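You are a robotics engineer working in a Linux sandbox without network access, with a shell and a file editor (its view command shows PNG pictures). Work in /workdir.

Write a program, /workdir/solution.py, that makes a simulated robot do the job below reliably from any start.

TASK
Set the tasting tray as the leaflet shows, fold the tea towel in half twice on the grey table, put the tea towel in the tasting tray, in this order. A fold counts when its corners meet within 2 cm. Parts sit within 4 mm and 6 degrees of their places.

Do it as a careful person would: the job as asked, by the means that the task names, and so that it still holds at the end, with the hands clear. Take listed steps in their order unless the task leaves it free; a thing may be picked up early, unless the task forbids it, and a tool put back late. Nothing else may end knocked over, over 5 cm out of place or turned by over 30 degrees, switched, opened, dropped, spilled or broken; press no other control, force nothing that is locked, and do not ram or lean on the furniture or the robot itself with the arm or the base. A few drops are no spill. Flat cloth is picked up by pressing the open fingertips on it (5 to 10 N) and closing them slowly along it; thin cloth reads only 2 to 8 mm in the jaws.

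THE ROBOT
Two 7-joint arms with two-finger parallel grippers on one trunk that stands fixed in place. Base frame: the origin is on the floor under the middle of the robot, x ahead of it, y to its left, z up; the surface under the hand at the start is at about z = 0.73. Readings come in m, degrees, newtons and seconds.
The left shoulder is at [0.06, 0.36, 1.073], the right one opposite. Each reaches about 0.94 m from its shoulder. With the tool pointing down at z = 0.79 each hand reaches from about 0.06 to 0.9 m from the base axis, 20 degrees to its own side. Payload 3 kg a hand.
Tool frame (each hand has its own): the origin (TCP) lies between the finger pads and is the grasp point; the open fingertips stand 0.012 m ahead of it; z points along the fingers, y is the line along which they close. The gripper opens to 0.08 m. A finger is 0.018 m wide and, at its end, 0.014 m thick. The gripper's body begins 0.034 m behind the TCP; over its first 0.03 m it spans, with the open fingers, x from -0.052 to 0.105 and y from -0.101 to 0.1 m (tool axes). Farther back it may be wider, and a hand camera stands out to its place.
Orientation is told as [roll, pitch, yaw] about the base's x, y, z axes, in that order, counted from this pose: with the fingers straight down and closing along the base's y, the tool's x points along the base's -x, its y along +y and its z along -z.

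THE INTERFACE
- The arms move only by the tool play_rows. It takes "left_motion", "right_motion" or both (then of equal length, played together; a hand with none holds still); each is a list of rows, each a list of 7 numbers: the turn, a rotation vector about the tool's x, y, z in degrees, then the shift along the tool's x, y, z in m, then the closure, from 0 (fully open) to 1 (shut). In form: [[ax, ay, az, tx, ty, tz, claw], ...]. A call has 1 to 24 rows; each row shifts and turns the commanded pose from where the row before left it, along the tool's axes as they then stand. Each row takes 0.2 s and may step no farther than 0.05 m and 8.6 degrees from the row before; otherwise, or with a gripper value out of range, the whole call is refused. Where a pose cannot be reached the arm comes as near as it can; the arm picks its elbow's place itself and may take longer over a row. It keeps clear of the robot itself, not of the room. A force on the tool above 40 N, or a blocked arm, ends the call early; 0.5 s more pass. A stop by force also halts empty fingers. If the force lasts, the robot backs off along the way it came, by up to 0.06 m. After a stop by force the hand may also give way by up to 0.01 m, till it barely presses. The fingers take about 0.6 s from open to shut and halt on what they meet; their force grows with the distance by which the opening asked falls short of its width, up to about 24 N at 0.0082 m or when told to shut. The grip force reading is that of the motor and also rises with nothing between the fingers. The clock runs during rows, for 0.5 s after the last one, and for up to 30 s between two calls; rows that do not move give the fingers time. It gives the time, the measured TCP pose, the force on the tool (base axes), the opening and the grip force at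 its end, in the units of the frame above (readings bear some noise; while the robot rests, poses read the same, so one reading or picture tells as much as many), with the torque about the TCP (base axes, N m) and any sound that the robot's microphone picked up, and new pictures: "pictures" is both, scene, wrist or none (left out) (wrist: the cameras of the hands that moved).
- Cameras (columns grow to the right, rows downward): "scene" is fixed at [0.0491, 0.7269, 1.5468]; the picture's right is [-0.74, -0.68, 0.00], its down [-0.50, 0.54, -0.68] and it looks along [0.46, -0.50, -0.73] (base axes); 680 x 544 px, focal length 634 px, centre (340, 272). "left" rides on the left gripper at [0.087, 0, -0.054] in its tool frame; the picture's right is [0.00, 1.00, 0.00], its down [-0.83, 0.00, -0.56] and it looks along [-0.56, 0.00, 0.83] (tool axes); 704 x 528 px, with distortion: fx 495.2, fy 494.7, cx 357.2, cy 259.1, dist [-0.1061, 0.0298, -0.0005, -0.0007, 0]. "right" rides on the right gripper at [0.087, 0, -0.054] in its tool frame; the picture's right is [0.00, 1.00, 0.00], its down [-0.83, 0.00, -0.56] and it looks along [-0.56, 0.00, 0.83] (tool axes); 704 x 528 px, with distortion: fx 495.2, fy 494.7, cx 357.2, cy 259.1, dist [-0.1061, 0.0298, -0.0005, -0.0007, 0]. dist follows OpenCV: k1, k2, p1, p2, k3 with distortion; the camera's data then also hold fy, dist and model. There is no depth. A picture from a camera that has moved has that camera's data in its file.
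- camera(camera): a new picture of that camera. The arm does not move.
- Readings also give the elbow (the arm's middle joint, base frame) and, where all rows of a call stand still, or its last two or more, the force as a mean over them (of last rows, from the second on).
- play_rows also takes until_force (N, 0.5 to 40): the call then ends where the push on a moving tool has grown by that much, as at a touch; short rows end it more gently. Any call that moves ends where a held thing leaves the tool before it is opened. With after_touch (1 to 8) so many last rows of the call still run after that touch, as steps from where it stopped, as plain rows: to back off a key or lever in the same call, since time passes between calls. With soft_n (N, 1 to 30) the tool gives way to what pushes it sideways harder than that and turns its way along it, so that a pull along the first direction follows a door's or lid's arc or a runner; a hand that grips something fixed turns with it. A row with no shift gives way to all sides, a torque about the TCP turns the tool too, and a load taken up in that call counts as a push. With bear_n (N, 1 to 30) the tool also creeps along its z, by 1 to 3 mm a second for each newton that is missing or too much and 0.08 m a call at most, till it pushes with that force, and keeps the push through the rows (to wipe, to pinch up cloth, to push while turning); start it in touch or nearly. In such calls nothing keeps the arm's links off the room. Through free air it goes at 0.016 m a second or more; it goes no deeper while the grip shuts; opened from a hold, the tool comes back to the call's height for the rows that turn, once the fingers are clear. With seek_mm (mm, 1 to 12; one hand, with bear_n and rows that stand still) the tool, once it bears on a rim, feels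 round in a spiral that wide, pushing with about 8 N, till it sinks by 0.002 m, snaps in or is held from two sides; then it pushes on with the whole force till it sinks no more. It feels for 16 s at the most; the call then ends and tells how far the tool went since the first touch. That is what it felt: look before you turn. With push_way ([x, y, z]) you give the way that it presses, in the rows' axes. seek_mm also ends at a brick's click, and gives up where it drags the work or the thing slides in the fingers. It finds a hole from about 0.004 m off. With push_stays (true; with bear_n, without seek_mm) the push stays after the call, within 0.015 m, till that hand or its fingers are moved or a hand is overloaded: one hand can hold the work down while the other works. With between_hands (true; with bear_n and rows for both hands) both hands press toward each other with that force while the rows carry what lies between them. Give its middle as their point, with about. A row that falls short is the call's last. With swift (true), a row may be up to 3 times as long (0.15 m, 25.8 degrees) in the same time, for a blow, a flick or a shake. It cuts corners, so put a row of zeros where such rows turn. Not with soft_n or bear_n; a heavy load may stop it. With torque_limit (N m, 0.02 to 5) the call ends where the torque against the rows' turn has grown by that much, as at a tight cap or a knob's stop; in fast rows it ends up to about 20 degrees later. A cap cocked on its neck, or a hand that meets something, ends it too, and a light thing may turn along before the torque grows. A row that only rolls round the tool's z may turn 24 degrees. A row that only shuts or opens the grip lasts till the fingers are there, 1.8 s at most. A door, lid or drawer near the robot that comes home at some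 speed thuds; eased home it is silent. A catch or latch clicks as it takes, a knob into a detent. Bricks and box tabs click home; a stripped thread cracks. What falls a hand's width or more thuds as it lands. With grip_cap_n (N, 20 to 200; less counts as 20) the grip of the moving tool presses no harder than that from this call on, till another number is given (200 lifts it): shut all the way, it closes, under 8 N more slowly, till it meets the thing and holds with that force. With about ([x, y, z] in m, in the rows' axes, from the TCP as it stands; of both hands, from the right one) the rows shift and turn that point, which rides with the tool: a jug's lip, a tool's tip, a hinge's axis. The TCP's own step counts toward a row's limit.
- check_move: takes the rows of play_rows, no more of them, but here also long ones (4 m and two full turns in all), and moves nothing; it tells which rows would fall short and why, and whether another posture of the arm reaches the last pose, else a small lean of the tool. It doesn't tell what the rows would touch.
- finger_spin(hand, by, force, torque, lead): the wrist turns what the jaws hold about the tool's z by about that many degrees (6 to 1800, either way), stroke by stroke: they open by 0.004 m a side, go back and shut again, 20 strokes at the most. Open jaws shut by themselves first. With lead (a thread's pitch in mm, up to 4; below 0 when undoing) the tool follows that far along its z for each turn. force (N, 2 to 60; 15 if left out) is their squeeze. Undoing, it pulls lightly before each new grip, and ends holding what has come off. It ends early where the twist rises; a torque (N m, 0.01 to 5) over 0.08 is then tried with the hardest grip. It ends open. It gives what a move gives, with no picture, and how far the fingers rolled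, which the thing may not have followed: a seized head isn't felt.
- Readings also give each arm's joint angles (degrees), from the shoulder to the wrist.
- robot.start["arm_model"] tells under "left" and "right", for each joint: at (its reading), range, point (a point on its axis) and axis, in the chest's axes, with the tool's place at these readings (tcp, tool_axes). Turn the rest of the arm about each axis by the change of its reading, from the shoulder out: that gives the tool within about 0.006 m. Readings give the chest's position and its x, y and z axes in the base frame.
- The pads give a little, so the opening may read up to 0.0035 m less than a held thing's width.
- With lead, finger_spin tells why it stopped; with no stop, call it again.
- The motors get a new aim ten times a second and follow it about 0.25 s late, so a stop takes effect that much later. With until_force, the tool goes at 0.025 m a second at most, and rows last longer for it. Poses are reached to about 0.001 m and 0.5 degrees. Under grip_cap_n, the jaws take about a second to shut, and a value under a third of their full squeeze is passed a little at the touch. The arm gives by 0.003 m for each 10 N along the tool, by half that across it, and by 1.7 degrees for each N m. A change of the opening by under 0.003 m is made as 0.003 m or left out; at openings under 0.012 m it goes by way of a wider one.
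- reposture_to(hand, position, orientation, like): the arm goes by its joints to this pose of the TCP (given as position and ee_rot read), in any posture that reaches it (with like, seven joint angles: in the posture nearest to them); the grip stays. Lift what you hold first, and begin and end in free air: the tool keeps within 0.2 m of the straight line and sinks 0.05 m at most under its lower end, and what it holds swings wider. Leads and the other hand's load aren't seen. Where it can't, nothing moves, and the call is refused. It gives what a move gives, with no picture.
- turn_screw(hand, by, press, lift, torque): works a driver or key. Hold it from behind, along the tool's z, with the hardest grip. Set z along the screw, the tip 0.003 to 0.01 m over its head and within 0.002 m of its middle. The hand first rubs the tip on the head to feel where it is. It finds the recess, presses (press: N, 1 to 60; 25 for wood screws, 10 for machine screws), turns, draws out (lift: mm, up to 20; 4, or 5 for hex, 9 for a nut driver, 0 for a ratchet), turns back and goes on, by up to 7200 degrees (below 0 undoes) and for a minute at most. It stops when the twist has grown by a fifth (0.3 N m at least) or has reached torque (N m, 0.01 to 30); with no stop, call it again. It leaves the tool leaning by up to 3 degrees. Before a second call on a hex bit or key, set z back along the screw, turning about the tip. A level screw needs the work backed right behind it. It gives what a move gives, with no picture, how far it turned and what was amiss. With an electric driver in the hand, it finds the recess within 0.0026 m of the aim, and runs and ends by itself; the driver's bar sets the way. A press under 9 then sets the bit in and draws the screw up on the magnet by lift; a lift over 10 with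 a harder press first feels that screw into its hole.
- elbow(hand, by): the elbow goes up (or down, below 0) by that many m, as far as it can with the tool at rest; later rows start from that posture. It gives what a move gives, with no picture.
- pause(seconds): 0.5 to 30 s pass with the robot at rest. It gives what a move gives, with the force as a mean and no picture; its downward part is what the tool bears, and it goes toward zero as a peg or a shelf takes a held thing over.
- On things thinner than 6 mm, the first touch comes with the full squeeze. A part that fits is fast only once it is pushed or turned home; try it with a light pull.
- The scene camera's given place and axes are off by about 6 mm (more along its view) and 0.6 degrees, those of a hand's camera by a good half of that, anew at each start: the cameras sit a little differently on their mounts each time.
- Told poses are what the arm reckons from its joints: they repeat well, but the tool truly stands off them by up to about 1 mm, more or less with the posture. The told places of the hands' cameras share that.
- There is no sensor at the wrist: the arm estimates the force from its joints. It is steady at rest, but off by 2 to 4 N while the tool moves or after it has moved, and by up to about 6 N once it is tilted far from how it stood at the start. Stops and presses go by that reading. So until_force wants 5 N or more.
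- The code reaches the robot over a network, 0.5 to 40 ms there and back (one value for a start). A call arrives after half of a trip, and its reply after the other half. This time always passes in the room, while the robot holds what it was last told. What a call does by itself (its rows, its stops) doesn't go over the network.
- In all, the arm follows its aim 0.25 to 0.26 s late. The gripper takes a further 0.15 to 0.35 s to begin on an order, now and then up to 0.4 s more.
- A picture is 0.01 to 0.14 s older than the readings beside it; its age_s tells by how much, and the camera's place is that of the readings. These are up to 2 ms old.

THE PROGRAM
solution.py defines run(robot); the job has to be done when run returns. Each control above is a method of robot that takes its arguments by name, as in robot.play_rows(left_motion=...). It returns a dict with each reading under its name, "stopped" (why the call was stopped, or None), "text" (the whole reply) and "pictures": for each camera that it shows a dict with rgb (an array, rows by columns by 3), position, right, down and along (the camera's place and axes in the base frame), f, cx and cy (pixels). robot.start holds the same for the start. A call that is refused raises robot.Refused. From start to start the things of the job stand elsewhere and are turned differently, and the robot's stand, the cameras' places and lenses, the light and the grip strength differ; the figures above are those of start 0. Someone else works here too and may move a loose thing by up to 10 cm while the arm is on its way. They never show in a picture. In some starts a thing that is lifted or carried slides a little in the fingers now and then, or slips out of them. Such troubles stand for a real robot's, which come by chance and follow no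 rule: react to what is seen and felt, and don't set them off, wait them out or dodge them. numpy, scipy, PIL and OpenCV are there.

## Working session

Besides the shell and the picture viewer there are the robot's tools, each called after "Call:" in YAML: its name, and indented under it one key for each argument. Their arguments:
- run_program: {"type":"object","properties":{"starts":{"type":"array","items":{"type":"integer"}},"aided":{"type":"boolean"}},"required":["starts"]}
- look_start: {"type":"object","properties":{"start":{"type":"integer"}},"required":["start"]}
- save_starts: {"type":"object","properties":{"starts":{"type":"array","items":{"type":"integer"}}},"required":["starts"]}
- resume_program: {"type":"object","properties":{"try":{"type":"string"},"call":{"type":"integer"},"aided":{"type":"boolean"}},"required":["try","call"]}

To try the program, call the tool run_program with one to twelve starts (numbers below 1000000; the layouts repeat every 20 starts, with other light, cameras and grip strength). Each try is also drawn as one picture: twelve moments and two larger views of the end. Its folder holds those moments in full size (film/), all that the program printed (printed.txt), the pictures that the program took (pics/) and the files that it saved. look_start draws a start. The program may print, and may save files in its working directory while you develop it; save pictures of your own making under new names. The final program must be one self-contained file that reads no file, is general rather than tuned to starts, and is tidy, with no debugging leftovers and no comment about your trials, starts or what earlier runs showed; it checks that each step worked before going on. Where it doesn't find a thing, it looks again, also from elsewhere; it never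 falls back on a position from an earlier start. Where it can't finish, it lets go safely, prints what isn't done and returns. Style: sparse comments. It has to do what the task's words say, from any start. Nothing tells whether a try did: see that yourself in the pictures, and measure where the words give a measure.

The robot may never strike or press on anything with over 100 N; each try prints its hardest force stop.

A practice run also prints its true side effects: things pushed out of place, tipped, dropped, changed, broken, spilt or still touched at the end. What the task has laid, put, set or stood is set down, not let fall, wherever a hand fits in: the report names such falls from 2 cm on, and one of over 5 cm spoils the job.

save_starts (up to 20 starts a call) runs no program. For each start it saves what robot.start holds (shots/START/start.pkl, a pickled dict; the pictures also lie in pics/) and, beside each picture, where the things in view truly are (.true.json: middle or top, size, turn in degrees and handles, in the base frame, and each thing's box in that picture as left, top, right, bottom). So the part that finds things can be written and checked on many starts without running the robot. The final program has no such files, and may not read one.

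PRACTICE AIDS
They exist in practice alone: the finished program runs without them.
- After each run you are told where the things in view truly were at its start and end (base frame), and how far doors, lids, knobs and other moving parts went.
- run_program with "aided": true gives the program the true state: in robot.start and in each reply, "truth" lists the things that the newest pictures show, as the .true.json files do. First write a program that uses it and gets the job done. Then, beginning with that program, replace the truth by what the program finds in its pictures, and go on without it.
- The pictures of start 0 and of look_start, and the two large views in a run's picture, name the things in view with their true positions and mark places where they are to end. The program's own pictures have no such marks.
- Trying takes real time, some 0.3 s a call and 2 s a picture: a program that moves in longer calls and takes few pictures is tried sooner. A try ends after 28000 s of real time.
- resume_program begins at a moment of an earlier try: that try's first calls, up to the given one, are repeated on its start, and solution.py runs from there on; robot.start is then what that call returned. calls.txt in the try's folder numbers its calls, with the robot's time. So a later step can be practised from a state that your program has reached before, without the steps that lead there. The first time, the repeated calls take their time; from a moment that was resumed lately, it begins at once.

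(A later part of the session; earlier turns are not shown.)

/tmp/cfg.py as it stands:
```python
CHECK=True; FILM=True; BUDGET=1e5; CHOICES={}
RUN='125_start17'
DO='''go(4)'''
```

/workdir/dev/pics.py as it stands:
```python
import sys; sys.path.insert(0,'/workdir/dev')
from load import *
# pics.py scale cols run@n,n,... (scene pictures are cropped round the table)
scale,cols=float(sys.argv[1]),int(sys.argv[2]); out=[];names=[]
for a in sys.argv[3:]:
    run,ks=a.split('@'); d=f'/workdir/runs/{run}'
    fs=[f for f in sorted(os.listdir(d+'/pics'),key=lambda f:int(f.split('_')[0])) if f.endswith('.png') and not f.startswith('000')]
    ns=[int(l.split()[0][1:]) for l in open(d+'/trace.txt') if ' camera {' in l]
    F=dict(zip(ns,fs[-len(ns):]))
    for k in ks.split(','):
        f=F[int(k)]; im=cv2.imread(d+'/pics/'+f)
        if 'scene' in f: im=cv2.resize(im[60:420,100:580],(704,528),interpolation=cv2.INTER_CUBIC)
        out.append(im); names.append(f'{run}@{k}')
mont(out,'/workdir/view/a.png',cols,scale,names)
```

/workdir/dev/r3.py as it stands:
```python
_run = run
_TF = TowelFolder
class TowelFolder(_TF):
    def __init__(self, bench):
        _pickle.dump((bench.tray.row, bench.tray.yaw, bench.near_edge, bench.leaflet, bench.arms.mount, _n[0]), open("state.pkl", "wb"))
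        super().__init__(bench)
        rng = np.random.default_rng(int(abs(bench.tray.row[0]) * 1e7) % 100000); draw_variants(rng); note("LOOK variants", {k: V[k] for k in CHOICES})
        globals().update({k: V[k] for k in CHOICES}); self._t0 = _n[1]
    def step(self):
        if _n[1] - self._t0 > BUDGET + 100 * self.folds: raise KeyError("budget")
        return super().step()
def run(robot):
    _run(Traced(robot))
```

```bash
cd /workdir && cut -c6-220 runs/168_*/log.txt; grep camera runs/168_*/trace.txt | cut -c1-50 | tr '\n' ' '
```

```text
 604 #4 LOOK 2 s0t0 area 0.0351 True [232. 158. 227. 151.] [275. 279.] rag 11 T[[575,-151,8],[578,-154,6],[573,-159,4],[575,-154,1]] o0.26 S9/8
 615 #9    press [(16.1, 4)]
 619 #10    slid [ 2.1 -2.3  4.9]
 626 #14 LOOK 2 s0t0 area 0.0337 True [224. 155. 223. 152.] [269. 273.] rag 7 T[[401,-18,7],[403,-21,6],[399,-26,1],[402,-21,-4]] o0.26 S11/8
 638 #19    scoop 42 42 [-0.6 -1.2 -1.5] [-0.4  0.5 -0.4] None
 639 #21    scoop 30 28 [-1.3 -0.2 -0.8] [ 0.4 -0.2 -0.1] None
 641 #23    scoop 22 20 [-0.6 -0.6  0.9] [0.  0.5 0.4] None
 642 #25    scoop 18 16 [-0.8 -1.   0.6] [-0.3 -0.3  0.4] None
 646 #31   behind 0.0 0.004 T[[478,-23,110],[459,-21,102],[446,-28,98],[440,-27,90]] o0.21 S43/38
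 676 #47 LOOK 2 s0t0 area 0.0342 True [229. 147. 228. 155.] [273. 275.] rag 7 T[[788,-536,15],[786,-536,14],[796,-530,10],[793,-537,7]] o0.26 S12/12
 676 #47 DONE
#1 0.0 camera {'camera': 'left'}  #2 0.0 camera {'camera': 'right'}  #4 603.7 camera {'camera': 'left'}  #14 626.5 camera {'camera': 'left'}  #20 637.5 camera {'camera': 'right'}  #22 639.3 camera {'camera': 'right'}  #24 640.9 camera {'camera': 'right'}  #26 642.4 camera {'camera': 'right'}  #30 646.5 camera {'camera': 'left'}  #31 646.5 camera {'camera': 'scene'}  #36 658.2 camera {'camera': 'scene'}  #39 664.5 camera {'camera': 'scene'}  #45 674.5 camera {'camera': 'right'}  #47 676.5 camera {'camera': 'right'}  
```

```bash
cd /workdir && python3 dev/pics.py 0.55 3 168_start17@20,22,24,26,30,31,36,39,47; echo 'CHECK=True; FILM=False; BUDGET=1000; CHOICES={}' > /tmp/cfg.py; ./mk dev/dbg.py dev/r3.py /tmp/cfg.py; cp -r src bak/src_168
```

```text
(no output)
```

View /workdir/view/a.png

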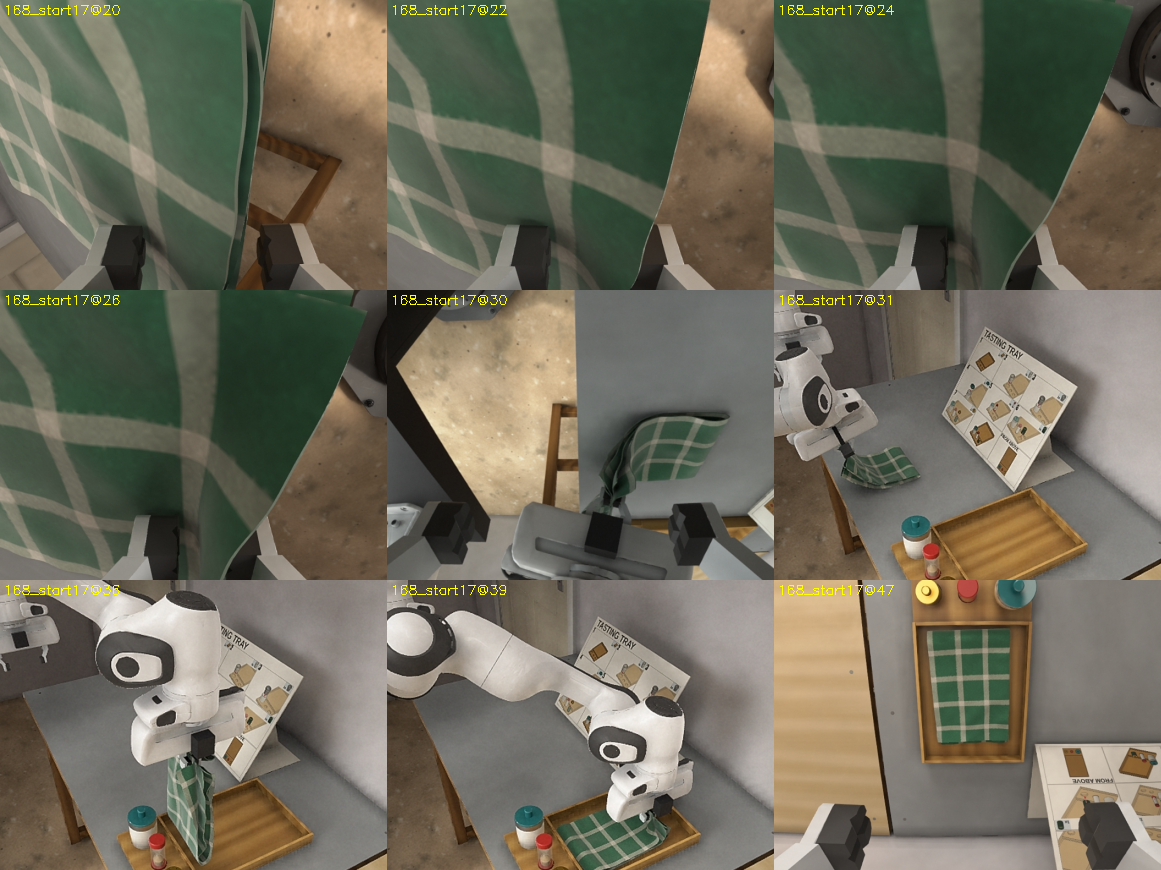

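Call:
run_program:
  starts: [69,71,76,61,64,67,78,60,62,73,89,91]
  aided: true

```text
start 69: the program ran to its end; ended at 804 s after 505 calls; force stops 4, the hardest at 40 N; side effects: none; picture: runs/169_start69/film.png
truly, at the start (base frame, m): tasting cup middle [0.57, -0.104, 0.763], turned 75.0 degrees; infuser basket middle [0.368, -0.138, 0.757], turned -12.0 degrees; cup lid middle [0.446, 0.068, 0.743], turned 147.0 degrees; sand timer middle [0.343, -0.037, 0.772], turned -84.0 degrees; leaf caddy middle [0.499, -0.022, 0.753], turned -93.0 degrees; caddy lid middle [0.552, 0.067, 0.742], turned -178.0 degrees; tea towel middle [0.487, 0.257, 0.752], its own corners [[0.349, 0.224, 0.731], [0.447, 0.19, 0.731], [0.59, 0.345, 0.731], [0.565, 0.367, 0.731]], 20% lying open; grey table top [0.58, 0.015, 0.73], turned -90.0 degrees; tasting tray top [0.543, -0.315, 0.736], turned -90.0 degrees; tasting tray middle [0.495, -0.315, 0.744], turned -90.0 degrees; tasting tray leaflet middle [0.774, 0.026, 0.863], turned -91.0 degrees
truly, at the end (base frame, m): tasting cup middle [0.357, -0.249, 0.769], turned 75.0 degrees; infuser basket middle [0.357, -0.248, 0.787], turned 38.0 degrees; cup lid middle [0.357, -0.248, 0.821], turned 155.0 degrees; sand timer middle [0.358, -0.322, 0.778], turned -134.0 degrees; leaf caddy middle [0.358, -0.386, 0.759], turned -143.0 degrees; caddy lid middle [0.359, -0.386, 0.787], turned 153.0 degrees; tea towel middle [0.528, -0.32, 0.742], its own corners [[0.641, -0.38, 0.737], [0.637, -0.384, 0.746], [0.635, -0.381, 0.746], [0.633, -0.376, 0.755]], 25% lying open; grey table top [0.58, 0.015, 0.73], turned -90.0 degrees; tasting tray top [0.543, -0.315, 0.736], turned -90.0 degrees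; tasting tray middle [0.495, -0.315, 0.744], turned -90.0 degrees

start 71: the program ran to its end; ended at 1008 s after 666 calls; force stops 12, the hardest at 44 N; side effects: none; picture: runs/169_start71/film.png
truly, at the start (base frame, m): tasting cup middle [0.281, -0.102, 0.763], turned -152.0 degrees; infuser basket middle [0.488, -0.138, 0.757], turned 121.0 degrees; cup lid middle [0.531, 0.077, 0.743], turned -125.0 degrees; sand timer middle [0.563, -0.105, 0.772], turned -10.0 degrees; leaf caddy middle [0.389, -0.101, 0.753], turned -117.0 degrees; caddy lid middle [0.45, -0.015, 0.742], turned 41.0 degrees; tea towel middle [0.442, 0.195, 0.749], its own corners [[0.313, 0.163, 0.731], [0.407, 0.144, 0.731], [0.556, 0.292, 0.731], [0.484, 0.206, 0.755]], 19% lying open; grey table top [0.53, 0.015, 0.73], turned -90.0 degrees; tasting tray top [0.493, -0.315, 0.736], turned -90.0 degrees; tasting tray leaflet middle [0.72, 0.02, 0.863], turned -91.0 degrees; tasting tray middle [0.445, -0.315, 0.744], turned -90.0 degrees
truly, at the end (base frame, m): tasting cup middle [0.307, -0.245, 0.769], turned -151.0 degrees; infuser basket middle [0.307, -0.246, 0.787], turned 140.0 degrees; cup lid middle [0.307, -0.245, 0.821], turned -126.0 degrees; sand timer middle [0.309, -0.319, 0.778], turned -61.0 degrees; leaf caddy middle [0.307, -0.384, 0.759], turned -143.0 degrees; caddy lid middle [0.308, -0.384, 0.787], turned 11.0 degrees; tea towel middle [0.489, -0.319, 0.741], its own corners [[0.6, -0.37, 0.74], [0.601, -0.369, 0.741], [0.601, -0.377, 0.747], [0.598, -0.379, 0.762]], 26% lying open; grey table top [0.53, 0.015, 0.73], turned -90.0 degrees; tasting tray top [0.493, -0.313, 0.736], turned -90.0 degrees; tasting tray middle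 [0.445, -0.312, 0.744], turned -90.0 degrees

start 76: the program ran to its end; ended at 895 s after 549 calls; force stops 0; side effects: none; picture: runs/169_start76/film.png
truly, at the start (base frame, m): tasting cup middle [0.611, -0.023, 0.763], turned -112.0 degrees; infuser basket middle [0.638, -0.156, 0.757], turned 88.0 degrees; cup lid middle [0.736, -0.21, 0.743], turned 174.0 degrees; sand timer middle [0.731, -0.034, 0.772], turned 45.0 degrees; leaf caddy middle [0.529, -0.061, 0.753], turned -123.0 degrees; caddy lid middle [0.523, -0.197, 0.742], turned 136.0 degrees; tea towel middle [0.662, 0.212, 0.751], its own corners [[0.523, 0.188, 0.748], [0.612, 0.165, 0.731], [0.805, 0.265, 0.731], [0.674, 0.159, 0.755]], 22% lying open; grey table top [0.78, -0.035, 0.73], turned -90.0 degrees; tasting tray top [0.743, -0.365, 0.736], turned -90.0 degrees; tasting tray middle [0.695, -0.365, 0.744], turned -90.0 degrees
truly, at the end (base frame, m): tasting cup middle [0.558, -0.299, 0.769], turned -112.0 degrees; infuser basket middle [0.558, -0.299, 0.787], turned 88.0 degrees; cup lid middle [0.559, -0.3, 0.821], turned -126.0 degrees; sand timer middle [0.557, -0.373, 0.778], turned -63.0 degrees; leaf caddy middle [0.558, -0.436, 0.759], turned -173.0 degrees; caddy lid middle [0.559, -0.437, 0.787], turned -155.0 degrees; tea towel middle [0.735, -0.375, 0.741], its own corners [[0.834, -0.444, 0.737], [0.81, -0.412, 0.737], [0.846, -0.448, 0.749], [0.845, -0.447, 0.745]], 25% lying open; grey table top [0.78, -0.035, 0.73], turned -90.0 degrees; tasting tray top [0.743, -0.365, 0.736], turned -90.0 degrees; tasting tray middle [0.695, -0.365, 0.744], turned -90.0 degrees

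start 61: the program ran to its end; ended at 2048 s after 1047 calls; force stops 1, the hardest at 46 N; side effects: none; picture: runs/169_start61/film.png
truly, at the start (base frame, m): tasting cup middle [0.392, -0.214, 0.763], turned -91.0 degrees; infuser basket middle [0.524, -0.198, 0.757], turned 56.0 degrees; cup lid middle [0.631, -0.24, 0.743], turned -111.0 degrees; sand timer middle [0.67, -0.133, 0.772], turned 125.0 degrees; leaf caddy middle [0.41, -0.024, 0.753], turned 70.0 degrees; caddy lid middle [0.506, -0.108, 0.742], turned -112.0 degrees; tea towel middle [0.532, 0.078, 0.75], its own corners [[0.41, 0.096, 0.734], [0.502, 0.036, 0.731], [0.659, 0.137, 0.732], [0.636, 0.188, 0.731]], 25% lying open; grey table top [0.63, -0.085, 0.73], turned -90.0 degrees; tasting tray top [0.593, -0.415, 0.736], turned -90.0 degrees; tasting tray middle [0.545, -0.415, 0.744], turned -90.0 degrees; tasting tray leaflet middle [0.824, -0.085, 0.863], turned -90.0 degrees
truly, at the end (base frame, m): tasting cup middle [0.405, -0.35, 0.769], turned -92.0 degrees; infuser basket middle [0.404, -0.35, 0.787], turned 56.0 degrees; cup lid middle [0.404, -0.35, 0.821], turned -130.0 degrees; sand timer middle [0.406, -0.423, 0.778], turned 45.0 degrees; leaf caddy middle [0.536, -0.269, 0.75], turned 68.0 degrees; caddy lid middle [0.506, -0.108, 0.742], turned -112.0 degrees; tea towel middle [0.532, 0.078, 0.75], its own corners [[0.41, 0.096, 0.734], [0.502, 0.036, 0.731], [0.659, 0.137, 0.732], [0.636, 0.188, 0.731]], 25% lying open; grey table top [0.63, -0.085, 0.73], turned -90.0 degrees; tasting tray top [0.591, -0.415, 0.736], turned -90.0 degrees; tasting tray middle [0.543, -0.415, 0.744], turned -90.0 degrees
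Not done: the tray is not set; the towel is not folded and in the tray (the caddy could not be set).

start 64: the program ran to its end; ended at 1939 s after 1011 calls; force stops 0; side effects: none; picture: runs/169_start64/film.png
truly, at the start (base frame, m): tasting cup middle [0.666, -0.098, 0.763], turned 64.0 degrees; infuser basket middle [0.427, 0.02, 0.757], turned 97.0 degrees; cup lid middle [0.582, 0.075, 0.743], turned -134.0 degrees; sand timer middle [0.49, -0.112, 0.772], turned -178.0 degrees; leaf caddy middle [0.394, -0.096, 0.753], turned 142.0 degrees; caddy lid middle [0.576, -0.079, 0.742], turned 173.0 degrees; tea towel middle [0.524, 0.223, 0.752], its own corners [[0.394, 0.225, 0.731], [0.494, 0.184, 0.731], [0.655, 0.294, 0.733], [0.565, 0.233, 0.769]], 20% lying open; grey table top [0.63, 0.015, 0.73], turned -90.0 degrees; tasting tray top [0.593, -0.315, 0.736], turned -90.0 degrees; tasting tray middle [0.545, -0.315, 0.744], turned -90.0 degrees; tasting tray leaflet middle [0.828, 0.027, 0.863], turned -89.0 degrees
truly, at the end (base frame, m): tasting cup middle [0.409, -0.248, 0.769], turned 63.0 degrees; infuser basket middle [0.41, -0.249, 0.787], turned 96.0 degrees; cup lid middle [0.41, -0.249, 0.821], turned -167.0 degrees; sand timer middle [0.408, -0.323, 0.778], turned 102.0 degrees; leaf caddy middle [0.394, -0.096, 0.753], turned 142.0 degrees; caddy lid middle [0.576, -0.079, 0.742], turned 173.0 degrees; tea towel middle [0.523, 0.222, 0.749], its own corners [[0.373, 0.203, 0.733], [0.493, 0.185, 0.731], [0.655, 0.294, 0.734], [0.566, 0.239, 0.77]], 21% lying open; grey table top [0.63, 0.015, 0.73], turned -90.0 degrees; tasting tray top [0.593, -0.315, 0.736], turned -90.0 degrees; tasting tray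 middle [0.545, -0.315, 0.744], turned -90.0 degrees
Not done: the tray is not set; the towel is not folded and in the tray (the caddy could not be set).

start 67: the program ran to its end; ended at 896 s after 551 calls; force stops 1, the hardest at 40 N; side effects: none; picture: runs/169_start67/film.png
truly, at the start (base frame, m): tasting cup middle [0.652, 0.071, 0.763], turned -155.0 degrees; infuser basket middle [0.528, -0.158, 0.757], turned -99.0 degrees; cup lid middle [0.454, -0.009, 0.743], turned 141.0 degrees; sand timer middle [0.658, -0.029, 0.772], turned -18.0 degrees; leaf caddy middle [0.556, -0.088, 0.753], turned 94.0 degrees; caddy lid middle [0.665, -0.146, 0.742], turned -150.0 degrees; tea towel middle [0.546, 0.192, 0.752], its own corners [[0.418, 0.19, 0.731], [0.496, 0.143, 0.731], [0.676, 0.262, 0.731], [0.61, 0.242, 0.731]], 18% lying open; grey table top [0.63, 0.015, 0.73], turned -90.0 degrees; tasting tray top [0.593, -0.315, 0.736], turned -90.0 degrees; tasting tray middle [0.545, -0.315, 0.744], turned -90.0 degrees; tasting tray leaflet middle [0.824, 0.077, 0.863], turned -90.0 degrees
truly, at the end (base frame, m): tasting cup middle [0.409, -0.248, 0.769], turned -115.0 degrees; infuser basket middle [0.408, -0.247, 0.787], turned -39.0 degrees; cup lid middle [0.409, -0.247, 0.821], turned 141.0 degrees; sand timer middle [0.409, -0.323, 0.778], turned -97.0 degrees; leaf caddy middle [0.408, -0.388, 0.759], turned 45.0 degrees; caddy lid middle [0.407, -0.388, 0.787], turned -79.0 degrees; tea towel middle [0.575, -0.321, 0.741], its own corners [[0.678, -0.383, 0.753], [0.681, -0.382, 0.753], [0.687, -0.386, 0.74], [0.68, -0.389, 0.737]], 26% lying open; grey table top [0.63, 0.015, 0.73], turned -90.0 degrees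; tasting tray top [0.593, -0.315, 0.736], turned -90.0 degrees; tasting tray middle [0.545, -0.315, 0.744], turned -90.0 degrees

start 78: the program ran to its end; ended at 664 s after 429 calls; force stops 0; side effects: none; picture: runs/169_start78/film.png
truly, at the start (base frame, m): tasting cup middle [0.33, -0.134, 0.763], turned 66.0 degrees; infuser basket middle [0.576, -0.069, 0.757], turned 103.0 degrees; cup lid middle [0.521, 0.082, 0.743], turned -78.0 degrees; sand timer middle [0.626, -0.161, 0.772], turned 100.0 degrees; leaf caddy middle [0.465, -0.164, 0.753], turned -32.0 degrees; caddy lid middle [0.487, -0.064, 0.742], turned -159.0 degrees; tea towel middle [0.509, 0.208, 0.748], its own corners [[0.379, 0.25, 0.731], [0.438, 0.178, 0.731], [0.663, 0.185, 0.731], [0.559, 0.224, 0.744]], 22% lying open; grey table top [0.63, 0.015, 0.73], turned -90.0 degrees; tasting tray top [0.593, -0.315, 0.736], turned -90.0 degrees; tasting tray middle [0.545, -0.315, 0.744], turned -90.0 degrees; tasting tray leaflet middle [0.81, 0.043, 0.863], turned -91.0 degrees
truly, at the end (base frame, m): tasting cup middle [0.409, -0.248, 0.769], turned 66.0 degrees; infuser basket middle [0.409, -0.247, 0.787], turned 113.0 degrees; cup lid middle [0.41, -0.246, 0.821], turned -78.0 degrees; sand timer middle [0.407, -0.322, 0.778], turned 20.0 degrees; leaf caddy middle [0.407, -0.386, 0.759], turned 178.0 degrees; caddy lid middle [0.407, -0.386, 0.787], turned -89.0 degrees; tea towel middle [0.58, -0.317, 0.742], its own corners [[0.69, -0.375, 0.738], [0.688, -0.373, 0.744], [0.692, -0.382, 0.739], [0.688, -0.386, 0.753]], 26% lying open; grey table top [0.63, 0.015, 0.73], turned -90.0 degrees; tasting tray top [0.593, -0.315, 0.736], turned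 -90.0 degrees; tasting tray middle [0.545, -0.315, 0.744], turned -90.0 degrees

start 60: the program ran to its end; ended at 993 s after 600 calls; force stops 0; side effects: none; picture: runs/169_start60/film.png
truly, at the start (base frame, m): tasting cup middle [0.674, 0.085, 0.763], turned 1.0 degrees; infuser basket middle [0.557, -0.083, 0.757], turned -113.0 degrees; cup lid middle [0.757, -0.098, 0.743], turned 113.0 degrees; sand timer middle [0.636, -0.038, 0.772], turned -11.0 degrees; leaf caddy middle [0.549, 0.002, 0.753], turned -152.0 degrees; caddy lid middle [0.564, 0.078, 0.742], turned -95.0 degrees; tea towel middle [0.613, 0.258, 0.751], its own corners [[0.491, 0.207, 0.733], [0.583, 0.197, 0.731], [0.695, 0.37, 0.733], [0.676, 0.229, 0.745]], 19% lying open; grey table top [0.73, 0.065, 0.73], turned -90.0 degrees; tasting tray top [0.693, -0.265, 0.736], turned -90.0 degrees; tasting tray middle [0.645, -0.265, 0.744], turned -90.0 degrees
truly, at the end (base frame, m): tasting cup middle [0.509, -0.198, 0.769], turned -9.0 degrees; infuser basket middle [0.509, -0.197, 0.787], turned -93.0 degrees; cup lid middle [0.51, -0.197, 0.821], turned 113.0 degrees; sand timer middle [0.509, -0.273, 0.778], turned 68.0 degrees; leaf caddy middle [0.508, -0.336, 0.759], turned 138.0 degrees; caddy lid middle [0.509, -0.337, 0.787], turned -25.0 degrees; tea towel middle [0.675, -0.27, 0.742], its own corners [[0.782, -0.334, 0.739], [0.78, -0.334, 0.756], [0.789, -0.307, 0.737], [0.782, -0.334, 0.737]], 25% lying open; grey table top [0.73, 0.065, 0.73], turned -90.0 degrees; tasting tray top [0.693, -0.265, 0.736], turned -90.0 degrees; tasting tray middle [0.645, -0.265, 0.744], turned -90.0 degrees

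start 62: the program ran to its end; ended at 1096 s after 649 calls; force stops 1, the hardest at 40 N; side effects: none; picture: runs/169_start62/film.png
truly, at the start (base frame, m): tasting cup middle [0.591, -0.125, 0.763], turned 106.0 degrees; infuser basket middle [0.585, -0.244, 0.757], turned -173.0 degrees; cup lid middle [0.668, -0.221, 0.743], turned -82.0 degrees; sand timer middle [0.457, -0.153, 0.772], turned -125.0 degrees; leaf caddy middle [0.451, -0.245, 0.753], turned 80.0 degrees; caddy lid middle [0.496, -0.057, 0.742], turned 42.0 degrees; tea towel middle [0.597, 0.172, 0.752], its own corners [[0.471, 0.181, 0.732], [0.557, 0.122, 0.731], [0.762, 0.204, 0.731], [0.654, 0.121, 0.766]], 19% lying open; grey table top [0.68, -0.085, 0.73], turned -90.0 degrees; tasting tray top [0.643, -0.415, 0.736], turned -90.0 degrees; tasting tray middle [0.595, -0.415, 0.744], turned -90.0 degrees; tasting tray leaflet middle [0.867, -0.07, 0.863], turned -86.0 degrees
truly, at the end (base frame, m): tasting cup middle [0.458, -0.348, 0.769], turned 116.0 degrees; infuser basket middle [0.458, -0.347, 0.787], turned -133.0 degrees; cup lid middle [0.458, -0.347, 0.821], turned -83.0 degrees; sand timer middle [0.459, -0.423, 0.778], turned 156.0 degrees; leaf caddy middle [0.459, -0.487, 0.759], turned -8.0 degrees; caddy lid middle [0.458, -0.488, 0.787], turned 111.0 degrees; tea towel middle [0.629, -0.419, 0.741], its own corners [[0.731, -0.488, 0.754], [0.723, -0.483, 0.765], [0.74, -0.482, 0.737], [0.729, -0.473, 0.739]], 26% lying open; grey table top [0.68, -0.085, 0.73], turned -90.0 degrees; tasting tray top [0.643, -0.415, 0.736], turned -90.0 degrees; tasting tray middle [0.595, -0.415, 0.744], turned -90.0 degrees

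start 73: the program ran to its end; ended at 1124 s after 719 calls; force stops 5, the hardest at 40 N; side effects: none; picture: runs/169_start73/film.png
truly, at the start (base frame, m): tasting cup middle [0.458, -0.245, 0.763], turned -105.0 degrees; infuser basket middle [0.634, -0.314, 0.757], turned -176.0 degrees; cup lid middle [0.48, -0.127, 0.743], turned 46.0 degrees; sand timer middle [0.566, -0.193, 0.772], turned -79.0 degrees; leaf caddy middle [0.663, -0.226, 0.753], turned -167.0 degrees; caddy lid middle [0.694, -0.091, 0.742], turned 133.0 degrees; tea towel middle [0.547, 0.088, 0.75], its own corners [[0.422, 0.097, 0.731], [0.505, 0.045, 0.731], [0.7, 0.125, 0.731], [0.571, 0.022, 0.735]], 19% lying open; grey table top [0.68, -0.135, 0.73], turned -90.0 degrees; tasting tray top [0.643, -0.465, 0.736], turned -90.0 degrees; tasting tray middle [0.595, -0.465, 0.744], turned -90.0 degrees
truly, at the end (base frame, m): tasting cup middle [0.458, -0.398, 0.769], turned -104.0 degrees; infuser basket middle [0.456, -0.399, 0.787], turned -176.0 degrees; cup lid middle [0.456, -0.399, 0.821], turned 46.0 degrees; sand timer middle [0.457, -0.472, 0.778], turned -158.0 degrees; leaf caddy middle [0.458, -0.536, 0.759], turned 142.0 degrees; caddy lid middle [0.458, -0.536, 0.787], turned -146.0 degrees; tea towel middle [0.638, -0.465, 0.74], its own corners [[0.748, -0.526, 0.738], [0.746, -0.529, 0.737], [0.744, -0.534, 0.749], [0.746, -0.527, 0.74]], 25% lying open; grey table top [0.68, -0.135, 0.73], turned -90.0 degrees; tasting tray top [0.643, -0.465, 0.736], turned -90.0 degrees; tasting tray middle [0.595, -0.465, 0.744], turned -90.0 degrees
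truly, parts that move: door lever turns from 0 (shut) to 40 (open) degrees: -0 at the start, -0 to -0 on the way, -0 at the end

start 89: the program ran to its end; ended at 1346 s after 793 calls; force stops 4, the hardest at 40 N; side effects: none; picture: runs/169_start89/film.png
truly, at the start (base frame, m): tasting cup middle [0.57, -0.104, 0.763], turned 75.0 degrees; infuser basket middle [0.368, -0.138, 0.757], turned -12.0 degrees; cup lid middle [0.446, 0.068, 0.743], turned 147.0 degrees; sand timer middle [0.343, -0.036, 0.772], turned -84.0 degrees; leaf caddy middle [0.499, -0.022, 0.753], turned -93.0 degrees; caddy lid middle [0.552, 0.068, 0.742], turned -178.0 degrees; tea towel middle [0.487, 0.257, 0.752], its own corners [[0.349, 0.224, 0.731], [0.447, 0.19, 0.731], [0.59, 0.345, 0.731], [0.565, 0.367, 0.731]], 20% lying open; grey table top [0.58, 0.015, 0.73], turned -90.0 degrees; tasting tray top [0.543, -0.315, 0.736], turned -90.0 degrees; tasting tray middle [0.495, -0.315, 0.744], turned -90.0 degrees; tasting tray leaflet middle [0.774, 0.026, 0.863], turned -91.0 degrees
truly, at the end (base frame, m): tasting cup middle [0.359, -0.248, 0.769], turned 75.0 degrees; infuser basket middle [0.358, -0.248, 0.787], turned -10.0 degrees; cup lid middle [0.359, -0.248, 0.821], turned 158.0 degrees; sand timer middle [0.358, -0.322, 0.778], turned -133.0 degrees; leaf caddy middle [0.358, -0.387, 0.759], turned -148.0 degrees; caddy lid middle [0.358, -0.386, 0.787], turned 150.0 degrees; tea towel middle [0.443, 0.144, 0.732], its own corners [[0.583, -0.082, 0.738], [0.298, -0.073, 0.743], [0.306, 0.37, 0.732], [0.587, 0.35, 0.74]], 96% lying open; grey table top [0.58, 0.015, 0.73], turned -90.0 degrees; tasting tray top [0.543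, -0.315, 0.736], turned -90.0 degrees; tasting tray middle [0.495, -0.315, 0.744], turned -90.0 degrees
Not done: the towel is not folded and in the tray ('budget').

start 91: the program ran to its end; ended at 1230 s after 761 calls; force stops 7, the hardest at 48 N; side effects: none; picture: runs/169_start91/film.png
truly, at the start (base frame, m): tasting cup middle [0.281, -0.102, 0.763], turned -152.0 degrees; infuser basket middle [0.488, -0.138, 0.757], turned 121.0 degrees; cup lid middle [0.531, 0.077, 0.743], turned -125.0 degrees; sand timer middle [0.563, -0.105, 0.772], turned -10.0 degrees; leaf caddy middle [0.389, -0.101, 0.753], turned -117.0 degrees; caddy lid middle [0.45, -0.015, 0.742], turned 41.0 degrees; tea towel middle [0.442, 0.195, 0.749], its own corners [[0.313, 0.163, 0.731], [0.407, 0.144, 0.731], [0.556, 0.293, 0.731], [0.484, 0.207, 0.755]], 19% lying open; grey table top [0.53, 0.015, 0.73], turned -90.0 degrees; tasting tray top [0.493, -0.315, 0.736], turned -90.0 degrees; tasting tray leaflet middle [0.72, 0.02, 0.863], turned -91.0 degrees; tasting tray middle [0.445, -0.315, 0.744], turned -90.0 degrees
truly, at the end (base frame, m): tasting cup middle [0.306, -0.249, 0.769], turned -154.0 degrees; infuser basket middle [0.307, -0.249, 0.787], turned 141.0 degrees; cup lid middle [0.307, -0.25, 0.821], turned -125.0 degrees; sand timer middle [0.307, -0.324, 0.778], turned -49.0 degrees; leaf caddy middle [0.306, -0.386, 0.759], turned -158.0 degrees; caddy lid middle [0.306, -0.386, 0.787], turned 11.0 degrees; tea towel middle [0.382, 0.136, 0.733], its own corners [[0.237, 0.354, 0.731], [0.52, 0.349, 0.746], [0.531, -0.075, 0.744], [0.253, -0.087, 0.732]], 89% lying open; grey table top [0.53, 0.015, 0.73], turned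 -90.0 degrees; tasting tray top [0.492, -0.314, 0.736], turned -90.0 degrees; tasting tray middle [0.444, -0.315, 0.744], turned -90.0 degrees
Not done: the towel is not folded and in the tray ('budget').
```

```bash
cd /workdir; ls -d runs/169*; for s in 69 71 76 67 78 60 62 73; do echo "== $s"; grep -E "LOOK [12]|behind|TROUBLE|scoop.*stopped" runs/169_start$s/log.txt | cut -c6-200 | sed 's/area //; s/True //; s/\. / /g; s/\.\]/]/g; s/ o[01]\...//; s/s[0-9]t[0-9] //' | tail -9; done
```

```text
runs/169_start60
runs/169_start61
runs/169_start62
runs/169_start64
runs/169_start67
runs/169_start69
runs/169_start71
runs/169_start73
runs/169_start76
runs/169_start78
runs/169_start89
runs/169_start91
== 69
 603 #390 TROUBLE the towel is not in the fingers
 684 #438 LOOK 1 0.0653 [144 449 147 449] [473 471] rag 6 T[[325,-12,1],[329,-9,10],[326,436,6],[325,434,1]] S448/448
 702 #448 LOOK 1 0.0649 [143 443 147 449] [472 466] rag 6 T[[327,109,1],[330,113,10],[324,557,6],[323,556,0]] S448/448
 724 #459 LOOK 2 0.0330 [153 220 146 219] [268 263] rag 3 T[[326,109,1],[329,112,8],[332,110,8],[331,113,14]] S14/6
 747 #471 LOOK 2 0.0332 [222 154 219 147] [263 270] rag 5 T[[250,136,-5],[250,134,5],[250,131,7],[253,132,14]] S20/5
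 767 #485   behind 0.0 0.0062 T[[289,113,70],[298,129,96],[302,130,100],[309,128,107]] S45/25
 798 #501 LOOK 2 0.0328 [224 151 216 155] [269 266] rag 7 T[[641,-380,7],[637,-384,16],[635,-381,16],[633,-376,25]] S20/9
== 71
  54 #29 TROUBLE the cup has moved {'name': 'tasting cup', 'centre': [0.332, -0.092, 0.763], 'size': [0.059, 0.058, 0.066], 'yaw': -150.0, 'tilt': 0, 'foot_top_z': [0.73, 0.796]}
 755 #529 TROUBLE the towel is not in the fingers
 864 #591 LOOK 1 0.0650 [144 448 147 449] [475 468] rag 8 T[[274,-13,5],[279,-9,6],[280,433,11],[278,434,2]] S447/447
 880 #601 LOOK 1 0.0647 [145 447 145 449] [476 466] rag 6 T[[274,110,5],[279,113,6],[281,556,10],[278,557,1]] S447/447
 901 #612 LOOK 2 0.0335 [153 224 149 222] [268 270] rag 4 T[[274,110,4],[278,113,6],[275,111,11],[273,114,20]] S17/5
 926 #624 LOOK 2 0.0335 [222 154 223 149] [268 270] rag 6 T[[201,118,4],[205,115,6],[204,119,11],[206,119,21]] S18/5
 946 #634 LOOK 2 0.0335 [222 154 224 150] [269 271] rag 6 T[[196,129,-2],[200,126,1],[199,130,10],[200,131,20]] S22/5
 972 #648   behind 0.0 0.0077 T[[240,109,84],[240,110,91],[238,118,100],[246,124,118]] S38/16
1002 #662 LOOK 2 0.0343 [234 149 231 153] [281 273] rag 12 T[[600,-370,10],[601,-369,11],[601,-377,17],[598,-379,32]] S24/10
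== 76
 152 #118 TROUBLE the right hand did not arrive (stopped in row 10 (right hand): the held thing left the tool; the commanded pose is now the measured one) {'name': 'sand timer', 'centre': [0.718,
 302 #220 TROUBLE the caddy lid has moved {'name': 'caddy lid', 'centre': [0.555, -0.125, 0.742], 'size': [0.039, 0.039, 0.024], 'yaw': 135.0, 'tilt': 0, 'foot_top_z': [0.73, 0.754]}
 750 #473 LOOK 1 0.0661 [146 453 145 447] [477 469] rag 15 T[[527,-58,11],[535,-57,7],[523,387,1],[526,384,3]] S445/445
 766 #483 LOOK 1 0.0657 [149 457 146 441] [474 470] rag 14 T[[520,68,12],[527,68,8],[521,506,-11],[523,506,-5]] S439/438
 791 #495 LOOK 2 0.0343 [153 228 150 226] [273 273] rag 8 T[[519,66,8],[525,66,4],[515,61,18],[516,63,14]] S18/11
 816 #507 LOOK 2 0.0344 [226 153 226 150] [272 272] rag 9 T[[457,76,6],[457,69,3],[452,80,17],[454,78,13]] S18/12
 835 #517 LOOK 2 0.0344 [227 153 225 151] [273 272] rag 8 T[[455,78,4],[455,72,1],[450,83,16],[452,81,12]] S19/12
 855 #530   behind 0.0 0.004 T[[488,76,86],[478,46,65],[504,88,108],[495,84,102]] S65/49
 884 #544 LOOK 2 0.0365 [243 152 239 156] [284 288] rag 9 T[[834,-444,7],[810,-412,7],[846,-448,19],[845,-447,15]] S52/51
== 67
 349 #262 TROUBLE the towel was not carried through (None)
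 731 #463 LOOK 1 0.0659 [148 447 146 451] [472 473] rag 7 T[[375,432,3],[378,428,4],[378,-15,3],[377,-13,1]] S447/447
 747 #473 LOOK 1 0.0655 [146 450 144 449] [470 474] rag 6 T[[376,558,-1],[379,555,1],[376,111,3],[374,113,1]] S447/447
 773 #485 LOOK 2 0.0340 [155 225 147 228] [273 271] rag 5 T[[375,114,16],[377,115,14],[374,111,2],[373,113,1]] S15/5
 800 #497 LOOK 2 0.0340 [228 155 224 148] [272 272] rag 5 T[[304,103,16],[305,101,13],[301,103,1],[303,105,-1]] S17/4
 819 #507 LOOK 2 0.0341 [228 155 224 148] [272 272] rag 5 T[[299,120,14],[300,118,11],[298,120,-2],[300,121,-4]] S18/3
 838 #517 LOOK 2 0.0342 [227 155 224 147] [271 271] rag 5 T[[306,129,16],[307,127,13],[303,129,1],[305,130,0]] S16/4
 859 #531   behind 0.0 0.0042 T[[371,127,109],[369,125,105],[345,124,94],[342,122,82]] S40/29
 890 #547 LOOK 2 0.0344 [222 148 227 155] [269 273] rag 4 T[[678,-383,23],[681,-382,23],[687,-386,10],[680,-389,7]] S17/9
== 78
 522 #352 LOOK 1 0.0658 [146 448 149 447] [470 472] rag 7 T[[371,-9,1],[375,-2,9],[378,438,13],[375,436,1]] S447/447
 538 #362 LOOK 1 0.0652 [143 445 147 447] [469 469] rag 6 T[[371,111,1],[375,119,9],[378,560,8],[376,557,-1]] S449/449
 563 #374 LOOK 2 0.0336 [154 225 149 216] [264 271] rag 5 T[[371,111,1],[374,118,4],[371,112,4],[372,114,19]] S18/8
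 586 #386 LOOK 2 0.0337 [217 153 226 151] [271 266] rag 7 T[[301,124,0],[307,122,4],[302,124,4],[304,124,18]] S18/6
 603 #396 LOOK 2 0.0338 [223 153 226 149] [272 270] rag 7 T[[300,134,-4],[305,131,4],[301,134,4],[303,134,18]] S22/6
 624 #410   behind 0.0 0.0038 T[[340,127,87],[348,126,89],[337,128,99],[353,132,113]] S29/16
 653 #424 LOOK 2 0.0348 [221 148 231 153] [275 267] rag 6 T[[690,-375,8],[688,-373,14],[692,-382,9],[688,-386,23]] S19/13
== 60
 690 #443 TROUBLE the fingers did not reach the towel
 869 #534 LOOK 1 0.0655 [146 446 145 449] [474 467] rag 6 T[[482,487,13],[477,487,1],[474,40,1],[479,42,4]] S447/447
 885 #544 LOOK 1 0.0656 [147 447 145 448] [474 468] rag 6 T[[481,609,10],[479,608,-5],[474,162,1],[478,164,4]] S447/447
 906 #555 LOOK 2 0.0341 [153 226 149 228] [273 273] rag 5 T[[482,157,8],[480,162,23],[473,162,1],[477,164,4]] S23/10
 933 #567 LOOK 2 0.0342 [229 153 226 148] [273 273] rag 5 T[[400,174,8],[405,175,24],[405,182,1],[407,178,3]] S24/9
 956 #580   behind 0.0 0.0039 T[[445,175,99],[466,174,110],[434,173,79],[444,173,87]] S45/32
 987 #596 LOOK 2 0.0342 [224 148 224 153] [269 270] rag 4 T[[782,-334,9],[780,-334,26],[789,-307,7],[782,-334,7]] S34/28
== 62
 974 #583 LOOK 1 0.0659 [146 450 148 450] [472 474] rag 5 T[[428,334,3],[424,332,1],[423,-113,1],[439,-104,3]] S447/447
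 992 #593 LOOK 1 0.0655 [146 446 148 450] [473 470] rag 8 T[[428,456,-2],[424,453,-6],[423,9,1],[439,18,3]] S447/447
1013 #604 LOOK 2 0.0334 [155 222 148 223] [271 267] rag 4 T[[427,17,19],[431,27,30],[423,9,1],[439,18,2]] S35/20
1037 #616 LOOK 2 0.0336 [227 155 220 149] [269 272] rag 6 T[[351,31,15],[361,27,28],[350,33,-10],[355,18,-1]] S40/16
1059 #629   behind 0.0 0.0043 T[[391,30,98],[406,30,101],[377,18,88],[389,11,83]] S34/31
1090 #645 LOOK 2 0.0343 [225 144 229 154] [271 271] rag 8 T[[731,-488,24],[723,-483,35],[740,-482,7],[729,-473,9]] S33/17
== 73
 367 #308 TROUBLE the towel is not in the fingers
 712 #499 TROUBLE the right hand did not arrive (None)
 986 #645 LOOK 1 0.0664 [149 449 148 450] [474 473] rag 6 T[[427,-157,2],[423,-154,1],[422,291,4],[431,288,13]] S448/448
1002 #655 LOOK 1 0.0663 [148 450 148 450] [474 473] rag 5 T[[421,-39,2],[416,-36,1],[423,409,2],[431,407,12]] S448/448
1023 #666 LOOK 2 0.0339 [155 223 148 226] [272 269] rag 6 T[[421,-39,2],[416,-36,1],[416,-39,13],[424,-40,6]] S12/9
1048 #678 LOOK 2 0.0339 [226 154 222 150] [270 272] rag 6 T[[354,-25,1],[356,-20,0],[353,-19,13],[353,-28,5]] S13/9
1066 #688 LOOK 2 0.0338 [226 154 221 148] [269 271] rag 6 T[[353,-15,-1],[355,-10,-1],[352,-9,12],[352,-17,4]] S14/8
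1090 #701   behind 0.0 0.0043 T[[391,-16,99],[384,-23,90],[407,-8,110],[395,-15,102]] S34/27
1119 #715 LOOK 2 0.0346 [224 148 229 154] [270 275] rag 4 T[[748,-526,8],[746,-529,7],[744,-534,19],[746,-527,10]] S14/9
```

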